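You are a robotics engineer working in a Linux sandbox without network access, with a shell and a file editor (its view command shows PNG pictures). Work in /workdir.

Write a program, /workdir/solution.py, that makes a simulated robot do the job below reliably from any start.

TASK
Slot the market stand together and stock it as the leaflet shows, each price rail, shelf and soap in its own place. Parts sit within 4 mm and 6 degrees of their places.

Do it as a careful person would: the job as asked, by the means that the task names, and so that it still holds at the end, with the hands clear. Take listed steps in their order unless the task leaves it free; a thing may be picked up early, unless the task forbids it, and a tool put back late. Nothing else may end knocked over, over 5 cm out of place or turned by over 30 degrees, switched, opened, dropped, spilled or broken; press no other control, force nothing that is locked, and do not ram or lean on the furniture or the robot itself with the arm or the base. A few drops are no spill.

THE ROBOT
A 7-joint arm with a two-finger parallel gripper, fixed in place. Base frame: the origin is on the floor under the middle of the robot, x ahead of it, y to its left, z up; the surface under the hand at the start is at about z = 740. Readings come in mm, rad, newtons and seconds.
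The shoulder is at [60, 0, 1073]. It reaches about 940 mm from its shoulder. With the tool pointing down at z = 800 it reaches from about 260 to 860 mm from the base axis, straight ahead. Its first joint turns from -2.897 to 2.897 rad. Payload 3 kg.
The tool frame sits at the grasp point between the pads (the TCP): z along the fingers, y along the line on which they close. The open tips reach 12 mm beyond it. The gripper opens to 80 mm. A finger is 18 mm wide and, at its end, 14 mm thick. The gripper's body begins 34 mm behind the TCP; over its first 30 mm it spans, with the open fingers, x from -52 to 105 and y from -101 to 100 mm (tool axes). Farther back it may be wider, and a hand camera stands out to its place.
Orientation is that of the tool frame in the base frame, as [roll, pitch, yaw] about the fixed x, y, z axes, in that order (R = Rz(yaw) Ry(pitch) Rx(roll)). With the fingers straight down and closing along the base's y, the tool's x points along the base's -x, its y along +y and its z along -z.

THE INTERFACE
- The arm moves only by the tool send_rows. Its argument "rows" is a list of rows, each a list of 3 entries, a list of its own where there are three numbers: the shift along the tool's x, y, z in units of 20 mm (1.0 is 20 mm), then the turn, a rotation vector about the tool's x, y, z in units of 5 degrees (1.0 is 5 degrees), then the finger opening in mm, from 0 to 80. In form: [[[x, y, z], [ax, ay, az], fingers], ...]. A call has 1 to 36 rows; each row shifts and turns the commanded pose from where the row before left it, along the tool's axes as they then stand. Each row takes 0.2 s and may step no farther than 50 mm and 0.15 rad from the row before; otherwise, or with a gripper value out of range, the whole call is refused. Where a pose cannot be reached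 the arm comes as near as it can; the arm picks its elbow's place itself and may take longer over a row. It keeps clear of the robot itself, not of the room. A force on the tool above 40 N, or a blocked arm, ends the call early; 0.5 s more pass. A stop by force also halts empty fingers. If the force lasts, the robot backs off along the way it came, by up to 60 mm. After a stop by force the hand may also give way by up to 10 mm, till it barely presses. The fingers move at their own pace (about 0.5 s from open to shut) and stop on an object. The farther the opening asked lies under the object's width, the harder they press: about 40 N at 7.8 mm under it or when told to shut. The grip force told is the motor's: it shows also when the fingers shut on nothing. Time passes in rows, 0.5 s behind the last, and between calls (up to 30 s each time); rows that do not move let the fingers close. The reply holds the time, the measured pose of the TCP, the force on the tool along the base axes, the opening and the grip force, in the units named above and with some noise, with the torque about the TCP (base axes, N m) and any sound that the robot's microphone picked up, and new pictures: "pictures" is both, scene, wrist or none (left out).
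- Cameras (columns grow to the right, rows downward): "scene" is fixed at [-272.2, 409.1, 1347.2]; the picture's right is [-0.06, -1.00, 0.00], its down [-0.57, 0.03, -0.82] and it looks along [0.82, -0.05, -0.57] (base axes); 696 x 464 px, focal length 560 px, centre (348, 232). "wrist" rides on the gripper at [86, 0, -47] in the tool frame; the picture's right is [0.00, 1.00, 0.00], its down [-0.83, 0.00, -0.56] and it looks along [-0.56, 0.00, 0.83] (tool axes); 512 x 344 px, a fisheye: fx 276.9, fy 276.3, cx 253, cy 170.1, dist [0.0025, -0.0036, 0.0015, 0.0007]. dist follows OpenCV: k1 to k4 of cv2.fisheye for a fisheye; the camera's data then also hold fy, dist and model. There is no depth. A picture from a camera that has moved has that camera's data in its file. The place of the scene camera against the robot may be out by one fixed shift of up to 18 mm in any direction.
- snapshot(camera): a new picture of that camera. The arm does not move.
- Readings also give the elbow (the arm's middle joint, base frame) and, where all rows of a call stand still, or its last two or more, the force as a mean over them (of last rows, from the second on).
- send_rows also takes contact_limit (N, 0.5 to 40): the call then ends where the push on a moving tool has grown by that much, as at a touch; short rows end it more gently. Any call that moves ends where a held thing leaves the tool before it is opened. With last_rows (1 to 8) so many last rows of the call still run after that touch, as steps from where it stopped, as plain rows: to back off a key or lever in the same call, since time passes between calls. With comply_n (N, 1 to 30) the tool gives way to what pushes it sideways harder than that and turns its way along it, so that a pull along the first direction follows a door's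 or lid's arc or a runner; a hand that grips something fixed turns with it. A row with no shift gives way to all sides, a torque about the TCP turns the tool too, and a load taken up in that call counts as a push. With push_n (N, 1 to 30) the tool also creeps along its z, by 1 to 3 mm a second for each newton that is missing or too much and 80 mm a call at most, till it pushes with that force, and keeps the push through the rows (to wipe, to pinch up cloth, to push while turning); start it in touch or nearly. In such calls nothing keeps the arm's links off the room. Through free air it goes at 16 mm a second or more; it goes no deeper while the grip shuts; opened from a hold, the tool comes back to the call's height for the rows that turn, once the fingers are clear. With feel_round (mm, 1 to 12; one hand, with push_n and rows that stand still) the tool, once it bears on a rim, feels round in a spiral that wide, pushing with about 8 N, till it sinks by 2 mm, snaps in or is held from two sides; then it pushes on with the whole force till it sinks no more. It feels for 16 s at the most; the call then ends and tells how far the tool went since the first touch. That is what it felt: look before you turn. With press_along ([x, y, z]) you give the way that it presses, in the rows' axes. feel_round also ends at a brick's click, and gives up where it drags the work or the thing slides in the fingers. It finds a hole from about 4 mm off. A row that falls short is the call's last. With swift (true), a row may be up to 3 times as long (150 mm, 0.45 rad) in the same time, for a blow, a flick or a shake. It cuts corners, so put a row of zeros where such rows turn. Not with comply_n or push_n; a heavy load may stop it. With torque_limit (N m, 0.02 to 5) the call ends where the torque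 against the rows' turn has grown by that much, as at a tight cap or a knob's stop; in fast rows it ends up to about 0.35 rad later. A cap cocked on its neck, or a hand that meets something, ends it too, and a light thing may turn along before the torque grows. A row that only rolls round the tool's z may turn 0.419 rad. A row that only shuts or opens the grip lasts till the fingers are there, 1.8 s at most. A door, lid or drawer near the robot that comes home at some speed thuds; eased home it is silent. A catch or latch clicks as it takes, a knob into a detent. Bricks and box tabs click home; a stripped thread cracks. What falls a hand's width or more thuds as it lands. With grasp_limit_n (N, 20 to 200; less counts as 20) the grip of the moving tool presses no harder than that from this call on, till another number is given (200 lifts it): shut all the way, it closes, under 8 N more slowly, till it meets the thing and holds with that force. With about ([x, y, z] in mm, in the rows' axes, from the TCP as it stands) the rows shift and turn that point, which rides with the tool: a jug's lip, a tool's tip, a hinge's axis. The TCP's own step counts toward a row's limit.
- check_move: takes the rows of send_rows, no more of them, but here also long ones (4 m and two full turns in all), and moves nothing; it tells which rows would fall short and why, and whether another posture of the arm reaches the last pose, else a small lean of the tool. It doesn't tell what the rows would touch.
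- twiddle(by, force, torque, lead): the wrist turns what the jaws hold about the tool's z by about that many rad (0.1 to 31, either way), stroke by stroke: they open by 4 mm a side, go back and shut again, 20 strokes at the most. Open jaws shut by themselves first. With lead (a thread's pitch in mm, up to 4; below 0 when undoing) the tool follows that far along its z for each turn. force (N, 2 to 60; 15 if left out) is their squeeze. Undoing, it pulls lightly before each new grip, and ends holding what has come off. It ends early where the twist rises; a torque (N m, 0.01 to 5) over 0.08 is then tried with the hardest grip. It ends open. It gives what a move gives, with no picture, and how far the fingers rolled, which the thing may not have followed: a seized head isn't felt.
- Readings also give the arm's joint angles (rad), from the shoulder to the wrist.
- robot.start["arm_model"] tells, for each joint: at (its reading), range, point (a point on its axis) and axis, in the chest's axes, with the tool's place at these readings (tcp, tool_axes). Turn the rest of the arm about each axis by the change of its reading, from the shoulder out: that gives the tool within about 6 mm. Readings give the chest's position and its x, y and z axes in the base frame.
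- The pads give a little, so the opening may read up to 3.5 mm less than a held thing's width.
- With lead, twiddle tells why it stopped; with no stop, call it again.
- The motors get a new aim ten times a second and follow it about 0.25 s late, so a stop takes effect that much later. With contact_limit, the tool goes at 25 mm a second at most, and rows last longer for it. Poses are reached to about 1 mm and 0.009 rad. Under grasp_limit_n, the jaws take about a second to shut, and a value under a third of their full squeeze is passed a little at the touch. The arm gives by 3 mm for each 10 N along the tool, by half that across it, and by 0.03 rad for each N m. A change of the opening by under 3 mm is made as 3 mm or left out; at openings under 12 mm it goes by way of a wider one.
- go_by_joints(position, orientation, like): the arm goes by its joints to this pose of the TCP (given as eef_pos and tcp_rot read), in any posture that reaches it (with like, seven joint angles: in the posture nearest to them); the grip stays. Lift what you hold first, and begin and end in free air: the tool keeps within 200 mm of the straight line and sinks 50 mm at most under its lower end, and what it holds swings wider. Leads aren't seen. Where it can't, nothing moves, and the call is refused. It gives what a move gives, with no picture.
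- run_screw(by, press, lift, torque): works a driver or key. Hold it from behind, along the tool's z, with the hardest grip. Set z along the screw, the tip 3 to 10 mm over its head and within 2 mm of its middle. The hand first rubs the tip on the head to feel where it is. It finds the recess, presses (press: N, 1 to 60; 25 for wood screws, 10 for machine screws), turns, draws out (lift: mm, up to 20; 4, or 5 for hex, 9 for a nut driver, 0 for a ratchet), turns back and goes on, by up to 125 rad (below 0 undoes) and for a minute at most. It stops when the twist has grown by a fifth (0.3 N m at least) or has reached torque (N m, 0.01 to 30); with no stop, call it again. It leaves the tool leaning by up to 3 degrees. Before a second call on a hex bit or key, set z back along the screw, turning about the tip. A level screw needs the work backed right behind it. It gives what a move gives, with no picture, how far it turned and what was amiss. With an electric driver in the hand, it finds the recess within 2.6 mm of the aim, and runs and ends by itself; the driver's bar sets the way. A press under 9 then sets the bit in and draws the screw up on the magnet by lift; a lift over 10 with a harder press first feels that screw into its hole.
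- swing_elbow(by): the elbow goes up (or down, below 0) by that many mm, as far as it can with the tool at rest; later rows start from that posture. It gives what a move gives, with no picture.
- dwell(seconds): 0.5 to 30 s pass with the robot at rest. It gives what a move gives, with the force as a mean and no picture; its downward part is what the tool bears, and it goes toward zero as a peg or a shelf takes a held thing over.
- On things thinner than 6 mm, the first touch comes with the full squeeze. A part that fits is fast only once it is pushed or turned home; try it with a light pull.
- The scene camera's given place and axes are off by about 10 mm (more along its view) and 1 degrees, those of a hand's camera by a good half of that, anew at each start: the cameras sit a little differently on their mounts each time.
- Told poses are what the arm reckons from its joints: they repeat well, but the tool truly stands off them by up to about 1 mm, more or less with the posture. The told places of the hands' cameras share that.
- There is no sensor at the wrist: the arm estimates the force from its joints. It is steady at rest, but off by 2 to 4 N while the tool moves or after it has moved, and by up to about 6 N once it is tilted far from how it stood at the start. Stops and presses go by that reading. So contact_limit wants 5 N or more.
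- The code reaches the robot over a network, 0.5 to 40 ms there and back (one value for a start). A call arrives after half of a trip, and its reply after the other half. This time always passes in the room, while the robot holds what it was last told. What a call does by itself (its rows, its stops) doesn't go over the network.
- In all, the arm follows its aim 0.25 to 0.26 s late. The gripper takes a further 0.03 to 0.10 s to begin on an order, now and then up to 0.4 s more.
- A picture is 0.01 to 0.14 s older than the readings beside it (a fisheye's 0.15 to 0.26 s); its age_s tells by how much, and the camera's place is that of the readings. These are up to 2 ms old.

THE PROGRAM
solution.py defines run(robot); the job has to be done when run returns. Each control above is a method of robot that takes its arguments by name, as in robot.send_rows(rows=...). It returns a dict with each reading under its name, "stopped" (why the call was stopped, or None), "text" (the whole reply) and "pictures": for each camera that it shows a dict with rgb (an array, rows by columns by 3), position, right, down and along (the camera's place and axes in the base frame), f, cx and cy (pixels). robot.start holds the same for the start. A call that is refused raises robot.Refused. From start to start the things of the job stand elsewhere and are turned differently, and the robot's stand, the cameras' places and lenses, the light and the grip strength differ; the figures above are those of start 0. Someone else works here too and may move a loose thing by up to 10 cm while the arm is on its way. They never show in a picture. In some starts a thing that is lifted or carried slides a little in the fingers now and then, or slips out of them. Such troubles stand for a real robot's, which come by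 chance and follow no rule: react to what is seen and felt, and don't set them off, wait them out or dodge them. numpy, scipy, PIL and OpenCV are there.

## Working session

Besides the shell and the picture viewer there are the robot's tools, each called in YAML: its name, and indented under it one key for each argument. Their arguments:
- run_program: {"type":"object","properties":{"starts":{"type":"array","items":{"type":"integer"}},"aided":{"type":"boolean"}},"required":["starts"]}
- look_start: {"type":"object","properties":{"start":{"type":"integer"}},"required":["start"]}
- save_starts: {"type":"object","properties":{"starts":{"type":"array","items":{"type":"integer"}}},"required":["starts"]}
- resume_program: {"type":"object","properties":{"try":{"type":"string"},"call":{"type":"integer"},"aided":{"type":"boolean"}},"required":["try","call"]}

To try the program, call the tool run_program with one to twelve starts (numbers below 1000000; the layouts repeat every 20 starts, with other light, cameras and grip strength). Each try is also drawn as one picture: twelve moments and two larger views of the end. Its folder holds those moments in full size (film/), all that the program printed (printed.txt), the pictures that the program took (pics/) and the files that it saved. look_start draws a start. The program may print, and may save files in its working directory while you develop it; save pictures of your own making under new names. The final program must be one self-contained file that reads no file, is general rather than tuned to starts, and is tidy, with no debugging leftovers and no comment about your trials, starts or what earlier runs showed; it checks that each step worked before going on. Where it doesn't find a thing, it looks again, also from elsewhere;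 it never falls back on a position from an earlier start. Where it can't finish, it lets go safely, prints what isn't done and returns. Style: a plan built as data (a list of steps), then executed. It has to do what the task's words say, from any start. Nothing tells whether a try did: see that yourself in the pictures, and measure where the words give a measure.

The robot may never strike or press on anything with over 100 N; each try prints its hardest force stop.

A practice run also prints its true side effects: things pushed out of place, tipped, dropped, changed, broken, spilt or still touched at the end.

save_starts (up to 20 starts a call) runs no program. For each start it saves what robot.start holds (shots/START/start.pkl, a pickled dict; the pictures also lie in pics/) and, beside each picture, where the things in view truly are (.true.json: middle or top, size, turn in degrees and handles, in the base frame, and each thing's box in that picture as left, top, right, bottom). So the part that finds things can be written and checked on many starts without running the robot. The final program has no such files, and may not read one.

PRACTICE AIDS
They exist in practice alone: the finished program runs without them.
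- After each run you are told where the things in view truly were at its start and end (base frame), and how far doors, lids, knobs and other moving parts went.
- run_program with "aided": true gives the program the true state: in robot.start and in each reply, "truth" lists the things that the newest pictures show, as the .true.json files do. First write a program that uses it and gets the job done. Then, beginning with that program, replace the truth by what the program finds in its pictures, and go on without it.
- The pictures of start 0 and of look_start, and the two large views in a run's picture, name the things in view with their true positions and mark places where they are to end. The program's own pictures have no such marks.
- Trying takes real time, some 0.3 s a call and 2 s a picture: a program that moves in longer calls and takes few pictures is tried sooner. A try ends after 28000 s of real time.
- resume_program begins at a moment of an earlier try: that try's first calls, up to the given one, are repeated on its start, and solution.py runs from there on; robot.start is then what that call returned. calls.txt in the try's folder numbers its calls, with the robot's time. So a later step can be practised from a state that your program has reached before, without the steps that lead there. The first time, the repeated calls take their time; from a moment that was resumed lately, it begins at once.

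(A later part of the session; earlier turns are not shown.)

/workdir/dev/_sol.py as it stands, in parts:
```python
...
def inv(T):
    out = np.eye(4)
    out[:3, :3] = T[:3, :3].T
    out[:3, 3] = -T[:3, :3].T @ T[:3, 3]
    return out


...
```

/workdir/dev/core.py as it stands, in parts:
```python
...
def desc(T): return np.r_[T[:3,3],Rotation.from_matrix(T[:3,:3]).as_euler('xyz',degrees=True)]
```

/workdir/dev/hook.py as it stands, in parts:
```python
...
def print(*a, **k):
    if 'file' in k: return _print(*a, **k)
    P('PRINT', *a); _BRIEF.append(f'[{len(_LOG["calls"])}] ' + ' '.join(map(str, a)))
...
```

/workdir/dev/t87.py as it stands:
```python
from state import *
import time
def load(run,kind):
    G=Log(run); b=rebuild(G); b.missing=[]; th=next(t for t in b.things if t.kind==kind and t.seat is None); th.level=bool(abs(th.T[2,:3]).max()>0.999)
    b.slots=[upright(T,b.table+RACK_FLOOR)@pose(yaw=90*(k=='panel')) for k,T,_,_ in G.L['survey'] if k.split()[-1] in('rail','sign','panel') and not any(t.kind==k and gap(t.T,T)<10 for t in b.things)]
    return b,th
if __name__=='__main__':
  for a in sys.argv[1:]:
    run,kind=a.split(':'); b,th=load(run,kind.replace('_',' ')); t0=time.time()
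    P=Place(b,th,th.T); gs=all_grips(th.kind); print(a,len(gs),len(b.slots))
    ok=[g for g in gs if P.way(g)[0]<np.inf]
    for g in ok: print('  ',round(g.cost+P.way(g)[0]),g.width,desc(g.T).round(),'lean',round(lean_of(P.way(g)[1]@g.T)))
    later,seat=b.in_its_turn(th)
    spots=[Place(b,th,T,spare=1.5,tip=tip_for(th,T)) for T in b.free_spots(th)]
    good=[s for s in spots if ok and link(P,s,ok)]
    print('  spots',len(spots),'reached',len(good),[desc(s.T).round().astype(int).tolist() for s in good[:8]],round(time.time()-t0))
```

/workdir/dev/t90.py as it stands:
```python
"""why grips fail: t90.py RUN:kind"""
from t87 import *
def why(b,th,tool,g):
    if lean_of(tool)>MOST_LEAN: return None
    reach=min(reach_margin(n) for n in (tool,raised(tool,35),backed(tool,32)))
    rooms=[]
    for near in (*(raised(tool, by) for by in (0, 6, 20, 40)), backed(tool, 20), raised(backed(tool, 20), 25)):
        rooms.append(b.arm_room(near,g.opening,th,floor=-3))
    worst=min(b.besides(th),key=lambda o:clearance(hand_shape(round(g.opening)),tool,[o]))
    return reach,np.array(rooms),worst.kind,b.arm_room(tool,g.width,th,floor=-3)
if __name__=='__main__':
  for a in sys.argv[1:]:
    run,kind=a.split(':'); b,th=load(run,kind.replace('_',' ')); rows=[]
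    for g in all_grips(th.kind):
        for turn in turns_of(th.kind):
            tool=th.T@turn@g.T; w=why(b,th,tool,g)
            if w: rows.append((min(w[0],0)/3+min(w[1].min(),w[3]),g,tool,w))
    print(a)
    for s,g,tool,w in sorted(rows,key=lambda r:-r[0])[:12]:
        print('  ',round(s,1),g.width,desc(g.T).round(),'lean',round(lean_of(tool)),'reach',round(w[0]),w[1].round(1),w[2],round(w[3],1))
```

```bash
cd /workdir/dev; python - <<'E'
from t90 import *
b,th=load('039_start1032','tin'); print(desc(th.T).round(1),th.level, desc(inv(b.base.T)@th.T).round(), b.table)
for t in b.things: print('   ',t.kind,desc(t.T).round(0),t.seat is not None)
E
python t90.py 039_start1032:tin | head -n 8; python t87.py 039_start1032:tin | cut -c1-300 | tail -n 12; python show.py 039_start1032 s=1 c=3 v201 v202 v203; sed -n 1,14p ../src/b_shapes.py; sed -n 145,262p ../src/b_shapes.py
```

```text
[ 574.8  170.8  762.2 -180.    -0.    13.1] True [ 167. -124.   22. -180.   -0.   56.] 740.1
    base [537. 375. 740.   0.   0. -43.] True
    rack [691. 194. 740.   0.   0. -43.] False
    panel [607. 310. 745.   0.   0. -43.] True
    panel [466. 440. 745.   0.   0. -43.] True
    rack [623.  63. 740.   0.   0. 137.] False
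    sign [590. 433. 900.   0.   0. 137.] True
    rack [577.  15. 740.   0.   0. -43.] False
    tin rail [482. 316. 762.   0.   0. -43.] True
    rack [600.  39. 740.   0.   0. -43.] False
    soap rail [517. 354. 802.   0.   0. 137.] True
    rack [224. 469. 740.   0.   0. -44.] False
    candle shelf [563. 404. 876.   0.   0. 137.] True
    rack [335. 584. 740.   0.   0. 136.] False
    soap shelf [528. 366. 836.   0.   0. -43.] True
    rack [280. 526. 740.   0.   0. -44.] False
    tin shelf [493. 327. 796.   0.   0. -43.] True
    green soap [484. 406. 840.   0.   0. -43.] True
    pink soap [528. 366. 840.   0.   0. -43.] True
    blue soap [572. 325. 840.   0.   0. -43.] True
    candle [594. 375. 880.   0.   0. -43.] True
    candle [532. 432. 880.   0.   0. -43.] True
    tin [493. 327. 800.   0.   0. -43.] True
    tin [ 575.  171.  762. -180.   -0.   13.] False
    tin [448. 368. 800.   0.   0. -43.] True
    rack [554.  -6. 740.   0.   0. -43.] False
    candle rail [552. 392. 842.   0.   0. 137.] True
    leaflet [640. 609. 785.  60.  -0. -45.] False
039_start1032:tin
   -3.1 36 [  0.   0.  10.   0.   0. 180.] lean 0 reach 89 [-3.1 -3.1  0.4 20.4  0.4 25.4] rack -2.2
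   -3.1 36 [ 0.  0. 10.  0.  0.  0.] lean 0 reach 89 [-3.1 -3.1  0.4 20.4  0.4 25.4] rack -2.2
   -3.1 36 [  0.   0.  10.   0.   0. 180.] lean 0 reach 89 [-3.1 -3.1  0.4 20.4  0.4 25.4] rack -2.2
   -3.1 36 [ 0.  0. 10.  0.  0.  0.] lean 0 reach 89 [-3.1 -3.1  0.4 20.4  0.4 25.4] rack -2.2
   -3.4 36 [  0.   0.   8.   0. -15. 180.] lean 15 reach 88 [-3.4 -3.1  0.6 20.4 -0.1 24.7] rack -2.2
   -3.4 36 [  0.   0.   8.   0. -15.   0.] lean 15 reach 88 [-3.4 -3.1  0.6 20.4 -0.1 24.7] rack -2.2
   -3.4 36 [  0.   0.   8.   0. -15. 180.] lean 15 reach 88 [-3.4 -3.1  0.6 20.4 -0.1 24.7] rack -2.2
039_start1032:tin 254 6
  spots 120 reached 0 [] 4
# ---------------------------------------------------------------- the parts' shapes

GROOVE_X = 96.0                       # the side panels stand this far from the middle
GROOVE_FLOOR, RACK_FLOOR = 5.0, 4.0
RISERS = (-90.0, -38.0, 14.0)         # where each step of a panel begins ...
TREADS = (51.0, 91.0, 131.0)          # ... and how high it is
POST_Y, POST_TOP, POST_SLOT_Y, POST_SLOT_FLOOR = 66.0, 191.0, 78.0, 171.0
SLOT_AT, TAB_AT, TAB_HEIGHT, CHAMFER = 9.0, 25.0, 8.0, 1.2
RAIL_HEIGHT, SIGN_HEIGHT, SIGN_NOTCH = 34.0, 80.0, 16.0
SHELF_THICK, POCKET_RIM, POCKET_FLOOR = 9.0, 8.2, 4.4
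POCKETS = {"tin": (-60.0, 0.0, 60.0), "soap": (-60.0, 0.0, 60.0), "candle": (-42.0, 42.0)}
PANEL_PITCH = 52.0                    # in their rack
FAR = 30.0                            # clearances count up to this
PLAN_SCALE = 0.342                    # of the leaflet's view from above
             ("table", around, 0.7)]
    return Shape([(-122, -100, 0), (122, 100, 20)], prism(oblong(0, 0, 244, 200), 2, 0, 20), paint)


def panel_shape():
    top, boxes = [], []
    for y, z in zip(RISERS, TREADS):
        slot, tab, floor = y + SLOT_AT, y + TAB_AT, z - RAIL_HEIGHT / 2
        top += [(y, z), (slot - 3.3, z), (slot - 3.3, floor), (slot + 3.3, floor), (slot + 3.3, z),
                (tab - 8, z), (tab - 8, z + TAB_HEIGHT), (tab + 8, z + TAB_HEIGHT), (tab + 8, z),
                (y + 52, z)]
    floor = POST_SLOT_FLOOR
    top += [(POST_Y, POST_TOP), (74.7, POST_TOP), (74.7, floor), (81.3, floor), (81.3, POST_TOP),
            (90, POST_TOP)]
    for (y0, z0), (y1, _) in zip(top, top[1:]):
        if y1 > y0:
            boxes.append([(-3, y0, 0), (3, y1, z0)])
    inside = np.vstack([lattice((0, a[1] + 2, b[2] - 3), (0, b[1] - 2, b[2] - 3), 8) for a, b in boxes]
                       + [lattice((0, y, 26), (0, y, z), 16)
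                          for y, z in ((-87, 45), (-35, 85), (17, 125), (69, 185), (87, 185))])
    beside = np.vstack([lattice((0, y + 8, z + 22), (0, y + 40, z + 22), 10)
                        for y, z in zip(RISERS, TREADS)] + [lattice((0, 98, 30), (0, 98, 190), 16)])
    leads = CHAMFER * np.array([0, 1, 0, 0, 1, 0, 1, 1, 0, 0] * 3 + [0, 1, 0, 0, 1, 0, 0, 0])
    edges = prism(chamfered([*top, (90, 0), (-90, 0)], leads)[::-1], 0, -3, 3)
    return Shape(boxes, edges, [("birch", inside, 1.0), ("birch", beside, -0.3)], colour="birch")


def plate_shape(colour, height, notch, arch=0.0):
    """A price rail or the sign: a plate along x with two notches in its lower edge."""
    foot = [(-112, 0)]
    for x in (-GROOVE_X, GROOVE_X):
        foot += [(x - 3.3, 0), (x - 3.3, notch), (x + 3.3, notch), (x + 3.3, 0)]
    xs = 112 * np.cos(np.linspace(0, np.pi, 13 if arch else 2))
    zs = height - arch * (1 - np.sqrt(1 - (xs / 112) ** 2))
    boxes = [[(x1, -3, 0), (x0, 3, min(z0, z1))] for x0, x1, z0, z1 in zip(xs, xs[1:], zs, zs[1:])]
    edges = prism(np.array(foot + [(112, 0)] + list(zip(xs, zs))), 1, -3, 3, least=12)
    brow = height - arch - 2
    inside = lattice((-109, 0, brow), (109, 0, brow), 6)
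    if arch:
        inside = np.vstack([inside, lattice((-50, 0, height - 5), (50, 0, height - 5), 10)])
    beyond = np.array([(s * x, 0, brow) for s in (-1, 1) for x in (116, 120, 124)])
    return Shape(boxes, edges, [(colour, inside, 1.0), (colour, beyond, -0.2)], colour=colour)


def shelf_shape(ware):
    """Its walnut top shows no edge against its own walnut sides, but they do against the birch below."""
    pockets = [oblong(x, 0, 41.7, 21.6) if ware == "soap" else circle(x, 18.6 if ware == "tin" else 20.5)
               for x in POCKETS[ware]]
    outer = prism(oblong(0, 0, 230, 50), 2, 0, SHELF_THICK)
    upper, lower = outer[:, 2, 2] > 0.5, outer[:, 2, 2] < -0.5
    seam = outer[upper].copy()
    seam[:, 0, 2], seam[:, 2], seam[:, 4], seam[:, 5] = POCKET_FLOOR, seam[:, 3], 4 * UP, -5 * UP
    outer[upper, 4:], outer[lower, 5] = 0, 5 * UP
    edges = [outer, seam, *(prism(p, 2, POCKET_FLOOR, POCKET_RIM, hole=True) for p in pockets)]
    top = lattice((-111, -22, SHELF_THICK), (111, 22, SHELF_THICK), 7.5)
    inward = np.max([[cv2.pointPolygonTest(p.astype(np.float32), (x, y), True) for x, y, _ in top]
                     for p in pockets], 0)
    paint = [("walnut", top[inward < -2], 0.6), ("birch", top[inward > 3] - 2 * UP, 0.6),
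             ("birch", top[inward < -2], -0.6)]
    half = pockets[0][:, 1].max()
    xs = [-115, *(f(p[:, 0]) for p in pockets for f in (min, max)), 115]
    boxes = [[(-115, -25, 0), (115, 25, POCKET_FLOOR)]]
    boxes += [[(-115, y0, 0), (115, y1, POCKET_RIM)] for y0, y1 in ((-25, -half), (half, 25))]
    boxes += [[(x0, -25, 0), (x1, 25, POCKET_RIM)] for x0, x1 in zip(xs[::2], xs[1::2])]
    plain = [("birch", top * [1, 1, 0], 1.0), ("birch", prism(oblong(0, 0, 242, 62), 2, 0, 1)[:, 0], -0.5)]
    return Shape(boxes, np.vstack(edges), paint, under=Shape(boxes, outer[lower], plain, colour="birch"))


def soap_shape(colour):
    inside = lattice((-18, -8, 4), (18, 8, 45), 12)
    beside = level(circle(0, 1, 16) * [29, 17], 46)
    scallops = np.array([[(x, y, 44.0), (x, y, 38.5)] for x in range(-16, 17, 8) for y in (-10, 10)])
    return Shape([(-20, -10, 0), (20, 10, 46)], prism(oblong(0, 0, 39.1, 19.2), 2, 1.6, 45.7),
                 [(colour, inside, 1.2), (colour, beside, -0.3)], colour=colour, marks=scallops)


def candle_shape():
    """The outer or the inner edge of its bevelled top shows, as the light falls."""
    box, variants = [(-20, -20, 0), (20, 20, 43.5)], []
    for radius, z in ((20.0, 42.6), (18.8, 43.8)):
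        edges = prism(circle(0, 19.8), 2, 2.3, 43.2, smooth=True)
        edges[edges[:, 2, 2] > 0.5, 0] = level(np.roll(circle(0, radius, 112), -1, 0)[::2], z)
        variants.append(Shape(box, edges, colour="lilac"))
    inside = np.vstack([level(circle(0, r, 12), z) for r, z in ((18, 5), (18, 24), (18, 43), (8, 43))])
    wick = np.array([[(0, 0, z), *level(circle(0, 3, 6), z)] for z in range(46, 51)])
    return Shape(box, variants[0].edges, [("lilac", inside, 1.2), ("lilac", level(circle(0, 26, 16), 43), -0.3)],
                 True, "lilac", tuple(variants), marks=wick)


def disc(radius, z):
    """The edge round a flat patch of colour that faces up."""
    edges = prism(circle(0, radius), 2, 0, z, smooth=True)
    edges = edges[edges[:, 2, 2] > 0.5]
    edges[:, 3], edges[:, 4:] = UP, 6 * edges[:, 3:4]
    return edges


def tin_shape():
    """Its metal mirrors what is round it; so the label shows, or the lid in a glare, and at times the body."""
    box, label = [(-18, -18, 0), (18, 18, 22.5)], disc(16.05, 22.7)
    body = prism(circle(0, 17.6), 2, 0.8, 21.1, smooth=True)
    inside = np.vstack([level(circle(0, r, 14), 22) for r in (14, 11, 6)])
    variants = (Shape(box, label, colour="label"), Shape(box, disc(17.7, 21.6), colour="label"),
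                Shape(box, np.vstack([label, body[body[:, 2, 2] < 0.5]])))
    return Shape(box, label, [("label", inside, 1.2), ("label", level(circle(0, 23, 16), 22), -1.0)],
                 True, "label", variants, Shape(box, np.vstack([label, body])), inside[:, None] + UP / 2)


def blot_shape():
    """Anything of a tin's size on the bare table."""
    inside, around = np.vstack([level(circle(0, r, 8), 16) for r in (5, 11)]), level(circle(0, 36, 16), 8)
    return Shape([(-18, -18, 0), (18, 18, 22)], NO_EDGES, [("known", inside, -1.0), ("known", around, 1.0)], True)


def leaflet_shape():
    """The board, about the middle of its view from above, which lies in the x-y plane."""
    rim = oblong(0, 0, 244 * PLAN_SCALE, 200 * PLAN_SCALE)
    ring = np.vstack([np.linspace(a, b, 8) for a, b in zip(rim, np.roll(rim, 1, 0))])
```

View /workdir/v/show.png

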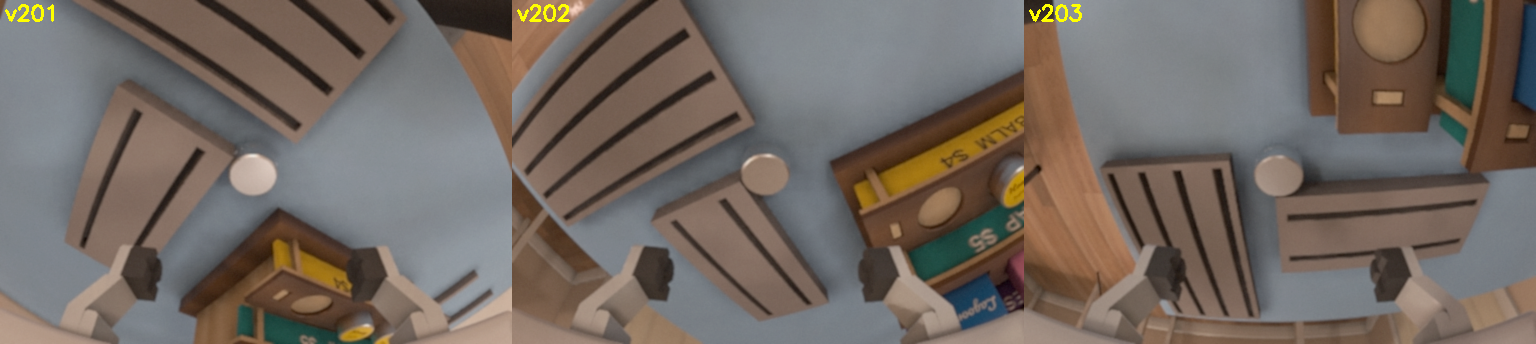

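```bash
cd /workdir; cp -r src dev/src_042; cat src/a_geometry.py | sed -n 20,120p; sed -n 14,112p src/b_shapes.py; sed -n 300,357p src/b_shapes.py; cat dev/mkmulti.py dev/resume.py | head -n 80
```

```text
# ---------------------------------------------------------------- poses

UP = np.array([0.0, 0.0, 1.0])
QUARTER_TURNS = [np.diag([0, 0, 0, 1.0]) + np.pad(R.round(), (0, 1)) for R in Rotation.create_group("O").as_matrix()]


def pose(x=0.0, y=0.0, z=0.0, yaw=0.0, pitch=0.0, roll=0.0):
    """A pose from a place and angles in degrees."""
    T = np.eye(4)
    T[:3, :3] = Rotation.from_euler("xyz", [roll, pitch, yaw], degrees=True).as_matrix()
    T[:3, 3] = x, y, z
    return T


def twist(v):
    """A pose from a shift and a rotation vector; of several rows, one pose each."""
    T = np.zeros((*v.shape[:-1], 4, 4))
    T[..., :3, :3] = cv2.Rodrigues(v[3:])[0] if v.ndim == 1 else Rotation.from_rotvec(v[:, 3:]).as_matrix()
    T[..., :3, 3], T[..., 3, 3] = v[..., :3], 1.0
    return T


def untwist(T):
    return np.r_[T[:3, 3], Rotation.from_matrix(T[:3, :3]).as_rotvec()]


def inv(T):
    out = np.eye(4)
    out[:3, :3] = T[:3, :3].T
    out[:3, 3] = -T[:3, :3].T @ T[:3, 3]
    return out


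def apply(T, points):
    return np.asarray(points, float) @ T[:3, :3].T + T[:3, 3]


def apply_each(poses, points):
    return points @ poses[:, :3, :3].transpose(0, 2, 1) + poses[:, None, :3, 3]


def shifted(T, by):
    """T moved along the base axes."""
    out = T.copy()
    out[:3, 3] += by
    return out


def raised(T, dz):
    return shifted(T, dz * UP)


def backed(T, by):
    """T moved back along its own z."""
    return shifted(T, -by * T[:3, 2])


def turned_about(point, turn):
    return shifted(turn, point - apply(turn, point))


def strides(A, B, step, turn):
    """Poses after A and up to B, no farther apart than that step and turn."""
    count = int(max(gap(A, B) / step, turn_between(A, B) / turn)) + 1
    return [A @ twist((i + 1) / count * untwist(inv(A) @ B)) for i in range(count)]


def yaw_of(T):
    return float(np.degrees(np.arctan2(T[1, 0], T[0, 0])))


def upright(T, z):
    return pose(T[0, 3], T[1, 3], z, yaw_of(T))


def right_way_up(T):
    return T[2, 2] > 0.85


def turned_like(T, like):
    """T or T turned half round, whichever is nearer to `like`."""
    return T @ pose(yaw=180 * round(wrap(yaw_of(like) - yaw_of(T)) / 180))


def wrap(angle, period=360.0):
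    return (angle + period / 2) % period - period / 2


def unit(v):
    return v / (np.linalg.norm(v, axis=-1, keepdims=True) + 1e-12)


def gap(A, B):
    """Distance between two poses' origins."""
    return float(np.linalg.norm(A[:3, 3] - B[:3, 3]))


def turn_between(A, B):
    return float(np.degrees(np.linalg.norm(untwist(inv(A) @ B)[3:])))


PLAN_SCALE = 0.342                    # of the leaflet's view from above
NO_EDGES = np.zeros((0, 6, 3))


@dataclass(eq=False)
class Shape:
    """Boxes that fill a thing, points on its edges and coloured points on its faces.

    An edge row holds the point, the edge's direction, the normals of the two faces that
    meet there and a vector across each of these faces.
    """
    boxes: np.ndarray
    edges: np.ndarray
    paint: list = field(default_factory=list)
    round: bool = False
    colour: str = None                # beside every edge, if there is one such
    variants: tuple = ()              # shapes with other edges, where the light decides which ones show
    under: "Shape" = None             # what shows from below or when it lies on its rim, if that is something else
    marks: np.ndarray = None          # rows of a point that marks its top end, and plain points beside that

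    def __post_init__(self):
        self.boxes = np.array(self.boxes, float).reshape(-1, 2, 3)
        self.low, self.high = self.boxes[:, 0].min(0), self.boxes[:, 1].max(0)
        self.middle = (self.low + self.high) / 2
        self.radius = float(np.linalg.norm(self.high - self.middle))

    @cached_property
    def skin(self):
        points = np.vstack([box_skin(*box, max(5.0, self.radius / 30)) for box in self.boxes])
        if self.round:
            points[:, :2] = unit(points[:, :2]) * abs(points[:, :2]).max(1, keepdims=True)
        return np.vstack([points, self.boxes.mean(1)])

    def shown_in(self, view, T):
        lying = self.round and abs(T[2, 2]) < 0.5
        return self.under if self.under and (lying or apply(inv(T), view.T[:3, 3])[2] < 0) else self

    def distance(self, points):
        """How near the nearest of the points comes; below zero if it is inside."""
        near = np.ascontiguousarray(points.T)
        near = near[:, (abs(near - self.middle[:, None]) < (self.high - self.middle + FAR)[:, None]).all(0)]
        if self.round:
            near = np.array([np.hypot(*near[:2]), 0 * near[0], near[2]])
        low, high = self.boxes.transpose(1, 2, 0)[..., None]
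        out = np.array([np.maximum(a - p, p - b) for p, a, b in zip(near, low, high)])
        deepest = out.max(0).min(initial=FAR)
        return float(deepest if deepest <= 0 else np.sqrt((np.maximum(out, 0) ** 2).sum(0).min(initial=FAR ** 2)))

    def lowest(self, T):
        """The height of its lowest point at the pose T."""
        halves = np.diff(self.boxes, axis=1)[:, 0] / 2
        drops = halves @ abs(T[2, :3])
        if self.round:
            drops = halves[:, 0] * np.linalg.norm(T[2, :2]) + halves[:, 2] * abs(T[2, 2])
        return float((apply(T, self.boxes.mean(1))[:, 2] - drops).min())

    def laid(self, turn, z):
        """The pose with that turn in which its middle is over the origin and its lowest point at the height z."""
        T = shifted(turn, -apply(turn, self.middle))
        return raised(T, z - self.lowest(T))


def lattice(low, high, step):
    axes = [np.linspace(a, b, int(np.ceil((b - a) / step)) + 1) for a, b in zip(low, high)]
    return np.stack(np.meshgrid(*axes, indexing="ij"), -1).reshape(-1, len(axes))


def box_skin(low, high, step=9.0):
    points = lattice(low, high, step)
    return points[((points == low) | (points == high)).any(1)]


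def edge(a, b, normals, across, margin=1.5, least=4):
    length = np.linalg.norm(b - a)
    margin = min(margin, length / 2)
    count = 1 if length < 3 else max(least, int(length / 3))
    at = margin + (length - 2 * margin) * (np.arange(count) + 0.5) / count
    along = (b - a) / length
    return [[a + s * along, along, *normals, *across] for s in at]


def prism(outline, axis, low, high, smooth=False, hole=False, least=4):
    """Edges of an anticlockwise outline drawn out along an axis; of a hole, those round its floor."""
    others = [i for i in range(3) if i != axis]
    up = np.eye(3)[axis]
    corners = np.zeros((len(outline), 3))
    corners[:, others] = outline
    sides = np.roll(corners, -1, 0) - corners
    normals = np.zeros_like(sides)
    normals[:, others] = unit(sides[:, others[::-1]] * [1, -1]) * (-1 if hole else 1)
    depth, rows = (high - low) * up, []
    for i, (a, side, n) in enumerate(zip(corners, sides, normals)):
        if hole:
            rows += edge(a + high * up, a + side + high * up, (up, n), (0 * n, 0 * n))
            rows += edge(a + low * up, a + side + low * up, (n, n), (8 * n, 8 * n))
            continue
        rows += edge(a + high * up, a + side + high * up, (up, n), (-8 * n, -depth))
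        rows += edge(a + low * up, a + side + low * up, (-up, n), (-8 * n, depth))
        flat = smooth or n @ normals[i - 1] > 0.9
    "tin": tin_shape(),
    "blot": blot_shape(),
    "leaflet": leaflet_shape(),
    "panel pair": panel_pair_shape(),
    **{f"{ware} rail": plate_shape(colour, RAIL_HEIGHT, RAIL_HEIGHT / 2) for ware, colour in RAIL_COLOUR.items()},
    **{f"{ware} shelf": shelf_shape(ware) for ware in POCKETS},
    **{f"{colour} soap": soap_shape(colour) for colour in SOAPS},
}


@cache
def hand_shape(opening):
    """The gripper in the tool frame: body, cameras, wrist and fingers."""
    boxes = [[(-22, -101, -60), (22, 101, -34)], [(-32, -103, -125), (32, 103, -60)],
             [(-55, -48, -125), (-22, 48, -52)], [(68, -17, -75), (106, 17, -33)],
             [(32, -10, -125), (90, 10, -75)], [(-65, -65, -300), (65, 65, -125)]]
    for side in (-1, 1):
        for inner, outer, half, z0, z1 in ((0, 14, 9, -8, 12), (5, 20, 10, -15, -8), (8, 27, 11, -34, -15)):
            y0, y1 = sorted((side * (opening / 2 + inner), side * (opening / 2 + outer)))
            boxes.append([(-half, y0, z0), (half, y1, z1)])
    return Shape(boxes, NO_EDGES)


@dataclass(eq=False)
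class Thing:
    kind: str
    shape: Shape
    T: np.ndarray
    seat: np.ndarray = None       # its pose in the base's frame, once it has been put there
    level: bool = True            # whether its height and tilt are known from what it rests on
    missed: int = 0               # how often it has been looked for in vain

    @property
    def family(self):
        return self.kind.split()[-1]

    @property
    def middle(self):
        return apply(self.T, self.shape.middle)


def clearance(shape, T, things):
    """The room between a shape at T and the things."""
    middle, back = apply(T, shape.middle), inv(T)
    points = [apply(back @ thing.T, thing.shape.skin) for thing in things
              if np.linalg.norm(thing.middle - middle) < thing.shape.radius + shape.radius + FAR]
    return shape.distance(np.vstack(points)) if points else FAR


def overlap(shape, T, things):
    """The share of a shape's core at T that lies within the things."""
    core, inside = apply(T, (shape.skin + shape.middle) / 2), False
    for thing in things:
        points = apply(inv(thing.T), core)[:, None]
        inside |= ((points > thing.shape.boxes[:, 0]) & (points < thing.shape.boxes[:, 1])).all(-1).any(-1)
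    return float(np.mean(inside))


"""python mkmulti.py 'RUN|kind|x|y|until|time' ... -> resume.py that picks its state by the robot's time"""
import sys,subprocess
S={}
for a in sys.argv[1:]:
    run,kind,x,y,until,t=a.split('|'); subprocess.run(['python','mkresume.py',run,kind,x,y,until],check=True)
    src=open('resume.py').read(); line=src.split('\n')[1]; S[float(t)]=line[3:]
body=src.split('\n',2)[2].replace("def _run(robot):\n","def _run(robot):\n    _S=_ALL[min(_ALL,key=lambda t:abs(t-robot.start['time_s']))]\n")
body=body.replace("raise SystemError('until')","b.to_do=lambda:[]; b.check_all=lambda:None; return")
open('resume.py','w').write('\n_ALL={'+','.join(f'{t}:{s}' for t,s in S.items())+'}\n'+body)

_ALL={952.0:{'things': [('base', [[0.7727006384637521, -0.6347706068476308, 0.0, 498.97238092509446], [0.6347706068476308, 0.7727006384637521, 0.0, 488.510264204276], [0.0, 0.0, 0.9999999999999999, 740.1], [0.0, 0.0, 0.0, 1.0]], [[1.0, 0.0, 0.0, 0.0], [0.0, 1.0, 0.0, 0.0], [0.0, 0.0, 1.0, 0.0], [0.0, 0.0, 0.0, 1.0]], None), ('rack', [[0.7862957528952763, 0.6178502965758377, 0.0, 682.4163753011817], [-0.6178502965758377, 0.7862957528952763, -0.0, 392.9395182577081], [-0.0, 0.0, 1.0, 740.1], [0.0, 0.0, 0.0, 1.0]], None, [[[-48.0, -100.0, 0.0], [48.0, 100.0, 20.0]]]), ('panel', [[0.7727006384637519, -0.6347706068476306, 0.0, 573.1516422176147], [0.6347706068476306, 0.772700638463752, 0.0, 549.4482424616486], [0.0, 0.0, 0.9999999999999997, 745.1], [0.0, 0.0, 0.0, 1.0]], [[0.9999999999999998, 5.079080300598807e-18, 0.0, 96.00000000000011], [5.079080300598807e-18, 0.9999999999999999, 0.0, -7.105427357601002e-15], [0.0, 0.0, 0.9999999999999998, 5.0], [0.0, 0.0, 0.0, 1.0]], None), ('panel', [[0.772700638463752, -0.6347706068476308, -1.3734635756186501e-17, 424.7931196325743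], [0.6347706068476306, 0.7727006384637521, 2.369437973335951e-17, 427.5722859469035], [4.427733984350431e-18, 2.7027005421755163e-17, 0.9999999999999999, 745.1], [0.0, 0.0, 0.0, 1.0]], [[0.9999999999999999, 1.6555839864567036e-17, 4.427733984350432e-18, -95.99999999999989], [1.6555839864567036e-17, 1.0, 2.7027005421755166e-17, 0.0], [4.427733984350432e-18, 2.7027005421755166e-17, 1.0, 5.0], [0.0, 0.0, 0.0, 1.0]], None), ('rack', [[0.7786330095270719, 0.6274795904846743, 0.0, 647.3238063758678], [-0.6274795904846743, 0.7786330095270719, -0.0, 224.06418639563074], [-0.0, 0.0, 1.0, 740.1], [0.0, 0.0, 0.0, 1.0]], None, [[[-120.0, -15.0, 0.0], [120.0, 15.0, 12.0]]]), ('sign', [[-0.17214702968175083, 0.9850712665445837, 0.0, 824.8833290361473], [-0.9850712665445837, -0.17214702968175083, 0.0, 315.4634256370501], [0.0, 0.0, 0.9999999999999998, 740.0999999999999], [0.0, 0.0, 0.0, 1.0]], None, None), ('rack', [[-0.7784245688284904, -0.6277381545231885, 0.0, 605.9640524696141], [0.6277381545231885, -0.7784245688284904, 0.0, 173.1122545348024], [0.0, 0.0, 0.9999999999999999, 740.1], [0.0, 0.0, 0.0, 1.0]], None, [[[-120.0, -15.0, 0.0], [120.0, 15.0, 12.0]]]), ('tin rail', [[-0.7727006384637525, 0.6347706068476308, 0.0, 550.3888000797525], [-0.6347706068476308, -0.7727006384637525, 0.0, 425.9215124887121], [0.0, 0.0, 0.9999999999999999, 762.1], [0.0, 0.0, 0.0, 1.0]], [[-1.0000000000000002, -1.8014376026261576e-16, 0.0, 0.0], [1.4268394993691397e-16, -1.0000000000000002, 0.0, -80.99999999999999], [0.0, 0.0, 1.0, 22.0], [0.0, 0.0, 0.0, 1.0]], None), ('rack', [[-0.7781863394396545, -0.6280334554062473, 0.0, 626.6120204378066], [0.6280334554062473, -0.7781863394396545, 0.0, 198.77249795508305], [0.0, 0.0, 1.0, 740.1], [0.0, 0.0, 0.0, 1.0]], None, [[[-120.0, -15.0, 0.0], [120.0, 15.0, 12.0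]]]), ('soap rail', [[-0.7727006384637523, 0.6347706068476306, 0.0, 517.3807285236757], [-0.6347706068476306, -0.7727006384637523, 0.0, 466.1019456888271], [0.0, 0.0, 0.9999999999999999, 802.1], [0.0, 0.0, 0.0, 1.0]], [[-1.0, -1.6761593392544325e-16, 0.0, -1.1368683772161603e-13], [1.552141485231216e-16, -1.0, 0.0, -29.0], [0.0, 0.0, 1.0, 62.0], [0.0, 0.0, 0.0, 1.0]], None), ('rack', [[-0.7778101874114796, -0.6284992540639319, 0.0, 585.4161752203286], [0.6284992540639319, -0.7778101874114796, 0.0, 147.0224700911153], [0.0, 0.0, 1.0, 740.1], [0.0, 0.0, 0.0, 1.0]], None, [[[-120.0, -15.0, 0.0], [120.0, 15.0, 12.0]]]), ('candle rail', [[0.5511484354312283, -0.38676063073040245, -0.7393589227423518, 535.494801458175], [0.8068162138397404, 0.47299676462379264, 0.3540079910690305, 435.9716213071605], [0.21279802444340418, -0.7916377171234611, 0.5727361745346095, 815.4465404076541], [0.0, 0.0, 0.0, 1.0]], None, None), ('rack', [[0.712149530648956, 0.7020278099879459, 0.0, 252.8117017918703], [-0.7020278099879459, 0.712149530648956, -0.0, 638.1131426502203], [-0.0, 0.0, 1.0, 740.1], [0.0, 0.0, 0.0, 1.0]], None, [[[-76.0, -40.0, 0.0], [-64.0, 40.0, 13.0]], [[-64.0, -10.0, 0.0], [64.0, 10.0, 4.0]], [[64.0, -40.0, 0.0], [76.0, 40.0, 13.0]]]), ('candle shelf', [[0.7121494224923987, 0.7020279115663343, -0.00010689038662662873, 252.8117017918703], [-0.7020277033686083, 0.7121490752508475, -0.0008934888699253872, 638.1131426502203], [-0.0005511322353721314, 0.0007113375953564218, 0.9999995951259603, 755.076038157952], [0.0, 0.0, 0.0, 1.0]], None, None), ('rack', [[-0.7094377355003314, -0.7047681175026022, 0.0, 365.0418367554544], [0.7047681175026022, -0.7094377355003314, 0.0, 752.7728915149212], [0.0, 0.0, 1.0, 740.1], [0.0, 0.0, 0.0, 1.0]], None, [[[-76.0, -40.0, 0.0], [-64.0, 40.0, 13.0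]], [[-64.0, -10.0, 0< truncated 17802 characters >35], [0.0018825573620402348, -0.0012749723482558812, 0.9999974152083044, 745.7933538585229], [0.0, 0.0, 0.0, 1.0]], [[0.6093611681955092, 0.7928927838479857, 4.146722044728173e-06, 794.2157872050888], [-0.7928927819213001, 0.6093611670637419, -6.67219300768686e-05, 22.02756613094071], [-5.543018826702345e-05, 3.736984727800095e-05, 0.9999999977654943, 745.4848901280527], [0.0, 0.0, 0.0, 1.0]], [[0.608976889103395, 0.7931877905424554, -0.0005267564232412166, 820.6831002574189], [-0.7931876638784143, 0.6089771023843391, 0.00046759242726873387, 41.937741255779116], [0.0006916712045474445, 0.00013306371505723594, 0.9999997519424655, 745.2371224878754], [0.0, 0.0, 0.0, 1.0]], [[0.6079813454080438, 0.7939513105072759, -1.3401637251597422e-05, 768.2398649155062], [-0.7939512960217432, 0.6079813373792464, 0.0001815046475885425, 1.9675811222278514], [0.00015225379815538289, -9.971119257397502e-05, 0.999999983438229, 744.8080619412787], [0.0, 0.0, 0.0, 1.0]]], 'lost': 'sign', 'at': [478.0, 273.0], 'until': 9},2165.0:{'things': [('base', [[0.7090550306459853, 0.7051531489794404, 0.0, 599.0700770284419], [-0.7051531489794404, 0.7090550306459853, 0.0, 456.3600583125725], [0.0, 0.0, 1.0, 741.7], [0.0, 0.0, 0.0, 1.0]], [[1.0, 0.0, 0.0, 0.0], [0.0, 1.0, 0.0, 0.0], [0.0, 0.0, 1.0, 0.0], [0.0, 0.0, 0.0, 1.0]], None), ('rack', [[0.3055289299150287, 0.9521827938925265, 0.0, 780.2046000779937], [-0.9521827938925265, 0.3055289299150287, -0.0, 296.7549981689699], [-0.0, 0.0, 1.0, 741.7], [0.0, 0.0, 0.0, 1.0]], None, [[[-48.0, -100.0, 0.0], [48.0, 100.0, 20.0]]]), ('panel', [[0.7090550306459854, 0.7051531489794405, 0.0, 667.1393599704566], [-0.7051531489794405, 0.7090550306459854, 0.0, 388.66535601054636], [0.0, 0.0, 1.0, 746.7], [0.0, 0.0, 0.0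, 1.0]], [[1.0000000000000002, -5.90933546442914e-18, 0.0, 95.99999999999996], [-5.90933546442914e-18, 1.0000000000000002, 0.0, 1.1368683772161603e-13], [0.0, 0.0, 1.0, 5.0], [0.0, 0.0, 0.0, 1.0]], None), ('panel', [[0.7090550306459853, 0.7051531489794404, 0.0, 531.0007940864274], [-0.7051531489794404, 0.7090550306459853, 0.0, 524.0547606145989], [0.0, 0.0, 1.0, 746.7], [0.0, 0.0, 0.0, 1.0]], [[1.0, -1.746046541689416e-17, 0.0, -96.00000000000006], [-1.746046541689416e-17, 1.0, 0.0, 1.1368683772161603e-13], [0.0, 0.0, 1.0, 5.0], [0.0, 0.0, 0.0, 1.0]], None), ('rack', [[-0.7082934183651284, -0.7059181492925659, 0.0, 685.0332931390326], [0.7059181492925659, -0.7082934183651284, 0.0, 148.32453002073558], [0.0, 0.0, 1.0, 741.7], [0.0, 0.0, 0.0, 1.0]], None, [[[-120.0, -15.0, 0.0], [120.0, 15.0, 12.0]]]), ('sign', [[0.7090550306459854, 0.7051531489794407, 0.0, 654.0720226488384], [-0.7051531489794405, 0.7090550306459856, 0.0, 511.66635070295933], [0.0, 0.0, 1.0, 901.7], [0.0, 0.0, 0.0, 1.0]], [[1.0000000000000002, 1.753647543182727e-18, 0.0, 5.684341886080802e-14], [1.753647543182727e-18, 1.0000000000000004, 0.0, 78.0], [0.0, 0.0, 1.0, 160.0], [0.0, 0.0, 0.0, 1.0]], None), ('rack', [[0.708855778638645, 0.7053534469261493, 0.0, 638.3957051213611], [-0.7053534469261493, 0.708855778638645, -0.0, 101.85122166203585], [-0.0, 0.0, 0.9999999999999999, 741.7], [0.0, 0.0, 0.0, 1.0]], None, [[[-120.0, -15.0, 0.0], [120.0, 15.0, 12.0]]]), ('tin rail', [[-0.7090550306459851, -0.7051531489794404, 0.0, 541.9526719611073], [0.7051531489794404, -0.7090550306459851, 0.0, 398.92660083024765], [0.0, 0.0, 0.9999999999999998, 763.7], [0.0, 0.0, 0.0, 1.0]], [[-0.9999999999999999, -1.772666534588714e-16, 0.0, 4.263256414560601e-14], [1.4627586631673254e-16, -0.9999999999999999, 0.0, -81.0], [0.0, 0.0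, 0.9999999999999998, 22.0], [0.0, 0.0, 0.0, 1.0]], None), ('rack', [[0.7085180785597789, 0.705692661400102, 0.0, 661.9715982189214], [-0.705692661400102, 0.7085180785597789, -0.0, 124.96848403181964], [-0.0, 0.0, 1.0, 741.7], [0.0, 0.0, 0.0, 1.0]], None, [[[-120.0, -15.0, 0.0], [120.0, 15.0, 12.0]]]), ('soap rail', [[-0.7090550306459851, -0.7051531489794404, 0.0, 578.6206357080381], [0.7051531489794404, -0.7090550306459851, 0.0, 435.79746242383897], [0.0, 0.0, 0.9999999999999998, 803.7], [0.0, 0.0, 0.0, 1.0]], [[-0.9999999999999998, -1.692696188027004e-16, 0.0, -1.4210854715202004e-14], [1.5427255685571543e-16, -0.9999999999999998, 0.0, -29.0], [0.0, 0.0, 0.9999999999999998, 62.0], [0.0, 0.0, 0.0, 1.0]], None), ('rack', [[0.7077811597970245, 0.7064317587965444, 0.0, 614.9452857933052], [-0.7064317587965444, 0.7077811597970245, -0.0, 78.15315676495678], [-0.0, 0.0, 1.0, 741.7], [0.0, 0.0, 0.0, 1.0]], None, [[[-120.0, -15.0, 0.0], [120.0, 15.0, 12.0]]]), ('candle rail', [[-0.7090550306459852, -0.7051531489794405, 0.0, 615.288599454969], [0.7051531489794405, -0.7090550306459852, 0.0, 472.66832401743017], [0.0, 0.0, 1.0, 843.7], [0.0, 0.0, 0.0, 1.0]], [[-1.0, -1.3613808433010433e-16, 0.0, 1.4210854715202004e-14], [1.3189327916277587e-16, -1.0, 0.0, 23.0], [0.0, 0.0, 1.0, 102.0], [0.0, 0.0, 0.0, 1.0]], None), ('rack', [[0.739911424355753, 0.6727043065923102, 0.0, 337.80165456722216], [-0.6727043065923102, 0.739911424355753, -0.0, 579.0180888988798], [-0.0, 0.0, 1.0, 741.7], [0.0, 0.0, 0.0, 1.0]], None, [[[-76.0, -40.0, 0.0], [-64.0, 40.0, 13.0]], [[-64.0, -10.0, 0.0], [64.0, 10.0, 4.0]], [[64.0, -40.0, 0.0], [76.0, 40.0, 13.0]]]), ('candle shelf', [[-0.7090550306459851, -0.7051531489794404, 0.0, 626.5710498386401], [0.7051531489794404, -0.7090550306459851, 0.0, 484.0132045077659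], [0.0, 0.0, 1.0, 877.7], [0.0, 0.0, 0.0, 1.0]], [[-0.9999999999999999, -1.3647078926300836e-16, 0.0, 1.4210854715202004e-14], [1.315607044407004e-16, -0.9999999999999999, 0.0, 39.0], [0.0, 0.0, 1.0, 136.0], [0.0, 0.0, 0.0, 1.0]], None), ('rack', [[-0.7395383660116086, -0.6731144072123847, 0.0, 445.26393051331934], [0.6731144072123847, -0.7395383660116086, 0.0, 697.5625867934914], [0.0, 0.0, 1.0, 741.7], [0.0, 0.0, 0.0, 1.0]], None, [[[-76.0, -40.0, 0.0], [-64.0, 40.0, 13.0]], [[-64.0, -10.0, 0.0], [64.0, 10.0, 4.0]], [[64.0, -40.0, 0.0], [76.0, 40.0, 13.0]]]), ('soap shelf', [[0.7090550306459854, 0.7051531489794406, 0.0, 589.9030860917092], [-0.7051531489794405, 0.7090550306459854, 0.0, 447.1423429141747], [0.0, 0.0, 1.0, 837.7], [0.0, 0.0, 0.0, 1.0]], [[1.0000000000000002, 1.890367441609492e-17, 0.0, 0.0], [1.890367441609492e-17, 1.0000000000000002, 0.0, -13.0], [0.0, 0.0, 1.0, 96.0], [0.0, 0.0, 0.0, 1.0]], None), ('rack', [[-0.740130833052183, -0.672462898579157, 0.0, 391.5207050675513], [0.672462898579157, -0.740130833052183, 0.0, 638.4200414190626], [0.0, 0.0, 1.0, 741.7], [0.0, 0.0, 0.0, 1.0]], None, [[[-76.0, -40.0, 0.0], [-64.0, 40.0, 13.0]], [[-64.0, -10.0, 0.0], [64.0, 10.0, 4.0]], [[64.0, -40.0, 0.0], [76.0, 40.0, 13.0]]]), ('tin shelf', [[0.7090550306459852, 0.7051531489794403, 0.0, 553.2351223447783], [-0.7051531489794403, 0.7090550306459852, 0.0, 410.27148132058346], [0.0, 0.0, 0.9999999999999998, 797.7], [0.0, 0.0, 0.0, 1.0]], [[0.9999999999999999, 1.654997021017324e-17, 0.0, 4.263256414560601e-14], [1.654997021017324e-17, 0.9999999999999999, 0.0, -65.0], [0.0, 0.0, 0.9999999999999998, 56.0], [0.0, 0.0, 0.0, 1.0]], None), ('green soap', [[0.7090550306459854, 0.7051531489794405, 0.0, 547.35978425295], [-0.7051531489794405, 0.7090550306459854, 0.0, 489.4515318529411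], [0.0, 0.0, 1.0, 842.1], [0.0, 0.0, 0.0, 1.0]], [[1.0000000000000002, 1.2977979853114134e-19, 0.0, -60.000000000000014], [1.2977979853114134e-19, 1.0000000000000002, 0.0, -13.0], [0.0, 0.0, 1.0, 100.39999999999998], [0.0, 0.0, 0.0, 1.0]], None), ('pink soap', [[0.7090550306459854, 0.7051531489794405, 0.0, 589.9030860917092], [-0.7051531489794405, 0.7090550306459854, 0.0, 447.1423429141747], [0.0, 0.0, 1.0000000000000004, 842.1000000000003], [0.0, 0.0, 0.0, 1.0]], [[1.0000000000000002, 1.246975881298564e-17, 0.0, 0.0], [1.246975881298564e-17, 1.0000000000000002, 0.0, -13.0], [0.0, 0.0, 1.0000000000000004, 100.4000000000002], [0.0, 0.0, 0.0, 1.0]], None), ('blue soap', [[0.7090550306459852, 0.7051531489794403, 0.0, 632.4463879304684], [-0.7051531489794403, 0.7090550306459852, 0.0, 404.8331539754083], [0.0, 0.0, 1.0, 842.1], [0.0, 0.0, 0.0, 1.0]], [[0.9999999999999999, 6.203750089003032e-20, 0.0, 60.000000000000014], [6.203750089003032e-20, 0.9999999999999999, 0.0, -12.999999999999886], [0.0, 0.0, 1.0, 100.39999999999998], [0.0, 0.0, 0.0, 1.0]], None), ('candle', [[0.7090550306459852, 0.7051531489794404, 0.0, 656.3513611257715], [-0.7051531489794403, 0.7090550306459853, 0.0, 454.39677225062945], [0.0, 0.0, 1.0, 882.1], [0.0, 0.0, 0.0, 1.0]], [[0.9999999999999999, 3.869048492856022e-18, 0.0, 42.0], [3.869048492856022e-18, 1.0, 0.0, 39.0], [0.0, 0.0, 1.0, 140.39999999999998], [0.0, 0.0, 0.0, 1.0]], None), ('candle', [[0.7090550306459852, 0.7051531489794403, 0.0, 596.7907385515086], [-0.7051531489794403, 0.7090550306459852, 0.0, 513.6296367649023], [0.0, 0.0, 1.0, 882.1], [0.0, 0.0, 0.0, 1.0]], [[0.9999999999999999, 6.015196878268127e-18, 0.0, -42.00000000000001], [6.015196878268127e-18, 0.9999999999999999, 0.0, 38.999999999999886], [0.0, 0.0, 1.0, 140.39999999999998], [0.0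, 0.0, 0.0, 1.0]], None), ('tin', [[0.7090550306459852, 0.7051531489794403, 0.0, 553.2351223447783], [-0.7051531489794403, 0.7090550306459852, 0.0, 410.2714813205835], [0.0, 0.0, 1.0, 802.1], [0.0, 0.0, 0.0, 1.0]], [[0.9999999999999999, 2.0120228734009915e-17, 0.0, 1.4210854715202004e-14], [2.0120228734009915e-17, 0.9999999999999999, 0.0, -64.99999999999989], [0.0, 0.0, 1.0, 60.39999999999998], [0.0, 0.0, 0.0, 1.0]], None), ('tin', [[0.8811852620436799, 0.4727710470817167, 0.00026645500329979145, 391.20328340686495], [0.47277100434823494, -0.8811853003869432, 0.00020935504380214048, 427.40190536740596], [0.00033377323539250496, -5.850837960931324e-05, -0.9999999425860968, 763.8241473782367], [0.0, 0.0, 0.0, 1.0]], None, None), ('tin', [[0.7090550306459854, 0.7051531489794405, 0.0, 510.6918205060191], [-0.7051531489794405, 0.7090550306459855, 0.0, 452.5806702593499], [0.0, 0.0, 1.0, 802.1], [0.0, 0.0, 0.0, 1.0]], [[1.0000000000000002, -1.8240863016210085e-17, 0.0, -60.000000000000064], [-1.8240863016210085e-17, 1.0000000000000002, 0.0, -65.0], [0.0, 0.0, 1.0, 60.39999999999998], [0.0, 0.0, 0.0, 1.0]], None), ('leaflet', [[0.5739361024887543, 0.4033866021136504, -0.7126546144488382, 741.5479423026329], [-0.8188988938936349, 0.2842027057122853, -0.49863155099291284, 611.8605029694105], [0.0013970826030147545, 0.8697747244551433, 0.4934470355156475, 787.36019615844], [0.0, 0.0, 0.0, 1.0]], None, None)], 'mount': [-0.30389796223344173, -0.8470010722183589, -5.095375121471897, -0.008346483614895525, -0.0020234429163335887, -0.0040332640354178795], 'scene_mount': [1.8237209584983134, -0.7085136621963102, -1.2160062004577412, 0.006259387906020166, 0.012321417677090045, -0.007475127798116709], 'tint': [-0.06893205642700195, 0.06170320510864258, 4.787887096405029], 'table': 741.7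, 'outline': [[968.9407793745137, 700.1156478102441], [580.6548566336219, 1024.8790780462318], [572.5017206044249, 1024.5235509008362], [553.7358817045007, 1009.4819715687076], [524.7456019241602, 985.7732123894214], [171.25324601190584, 635.4969051995066], [136.70180230280812, 600.7035898054569], [94.46240615087487, 557.7145206006688], [93.90500885668021, 556.1381712680212], [104.3492192027609, 541.321266469112], [367.13557738640316, 269.7984003128448], [601.0265683622983, 37.67905108638672], [697.1043863941907, -55.32625036216625], [700.9621405925036, -58.78023664278466], [706.5357918783454, -60.56945307840981], [722.1459196682468, -48.656664778138506], [865.1583392818325, 86.68291916924011], [1139.288831460072, 371.8927447771498], [1142.2908356581656, 388.37213407473433], [1132.6644591544102, 412.99932801694314], [1113.0599888604133, 461.92612279894354], [1084.234399470657, 521.6347988432697], [1070.7836641400995, 546.6469472520074], [1040.3114244083397, 599.9306418874696], [1021.9885093241903, 629.4770313547667], [1009.4873789267886, 646.8691198500387]], 'slots': [[[0.9521808868988945, -0.3055287871964197, 0.0019284238952556054, 772.2685653064678], [0.30552594734166955, 0.9521823491091019, 0.0016338745509474003, 321.51827474401034], [-0.0023354069046446573, -0.0009665605815283525, 0.9999968058125145, 745.8021685395147], [0.0, 0.0, 0.0, 1.0]], [[0.9521808868988945, -0.3055287871964197, 0.0019284238952556054, 788.1560622406816], [0.30552594734166955, 0.9521823491091019, 0.0016338745509474003, 272.00479259033705], [-0.0023354069046446573, -0.0009665605815283525, 0.9999968058125145, 745.8524296897542], [0.0, 0.0, 0.0, 1.0]], [[0.708293179343221, 0.705918218072359, -0.0004914157263838017, 685.0332931390326], [-0.7059179110722213, 0.7082933382204171, 0.0006707160414818428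, 148.32453002073558], [0.0008215371581298024, -0.00012816443442078675, 0.9999996543252281, 745.8643079409336], [0.0, 0.0, 0.0, 1.0]], [[0.7088556805730749, 0.705353396652475, -0.0004582031205054331, 638.3957051213611], [-0.705353349345104, 0.7088558183391754, 0.0002852618841029333, 101.85122166203585], [0.0005260103868389304, 0.00012098559873154619, 0.9999998543377683, 745.677264483352], [0.0, 0.0, 0.0, 1.0]], [[0.7085180495820476, 0.7056926652073006, -0.00018891550422505706, 661.9715982189214], [-0.7056926325379274, 0.7085180745008886, 0.00021560900531551877, 124.96848403181964], [0.00028600374290070493, -1.94465924146726e-05, 0.9999999589118437, 745.4694060098399], [0.0, 0.0, 0.0, 1.0]], [[0.7077785080559228, 0.7064324010889024, -0.001687076139416472, 614.9452857933052], [-0.7064291121110479, 0.7077804299942155, 0.00218460046671399, 78.15315676495678], [0.002737352028509872, -0.0003544135597973948, 0.9999961906401945, 745.4129308732895], [0.0, 0.0, 0.0, 1.0]]], 'lost': 'tin', 'at': [391.0, 427.0], 'until': 99}}
def _run(robot):
    _S=_ALL[min(_ALL,key=lambda t:abs(t-robot.start['time_s']))]
    b=Builder(robot); b.mount[:]=_S['mount']; b.scene_mount[:]=_S['scene_mount']; b.tint=np.array(_S['tint']); b.table=_S['table']; b.outline=ConvexHull(_S['outline']); b.missing=[]
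    for k,T,seat,bx in _S['things']:
        b.things.append(Thing(k,SHAPES[k] if k!='rack' else RACKS['pair' if np.max(bx,(0,1))[0]<50 else 'shelf' if np.max(bx,(0,1))[0]<80 else 'rail'],np.array(T),None if seat is None else np.array(seat)))
    b.panel_rack=next(t for t in b.things if t.kind=='rack' and t.shape.high[2]==20); b.base=b.things[0]; b.plan=make_plan(('tin','soap','candle'),SOAPS); b.slots=[np.array(T) for T in _S['slots']]
    for s in b.plan:
        for t in b.things:
            if t.kind==s.kind and t.seat is not None and gap(t.seat,s.seat)<1: s.thing=t
    if 'experiment' in globals(): b.arm.opening=robot.start['opening']; experiment(b); b.carry_out(); return b.withdraw()
    lost=min((t for t in b.things if t.kind==_S['lost'] and t.seat is None),key=lambda t:t.level); lost.T=pose(*_S['at'],b.table)
    b.arm.opening=robot.start['opening']; att=b.attempt
    def attempt(step):
        if b.plan.index(step)>=_S['until']: b.to_do=lambda:[]; b.check_all=lambda:None; return
        att(step)
    b.attempt=attempt
    try: b.find_again(lost)
    except Trouble as e: print(e)
    b.carry_out(); b.withdraw()
```

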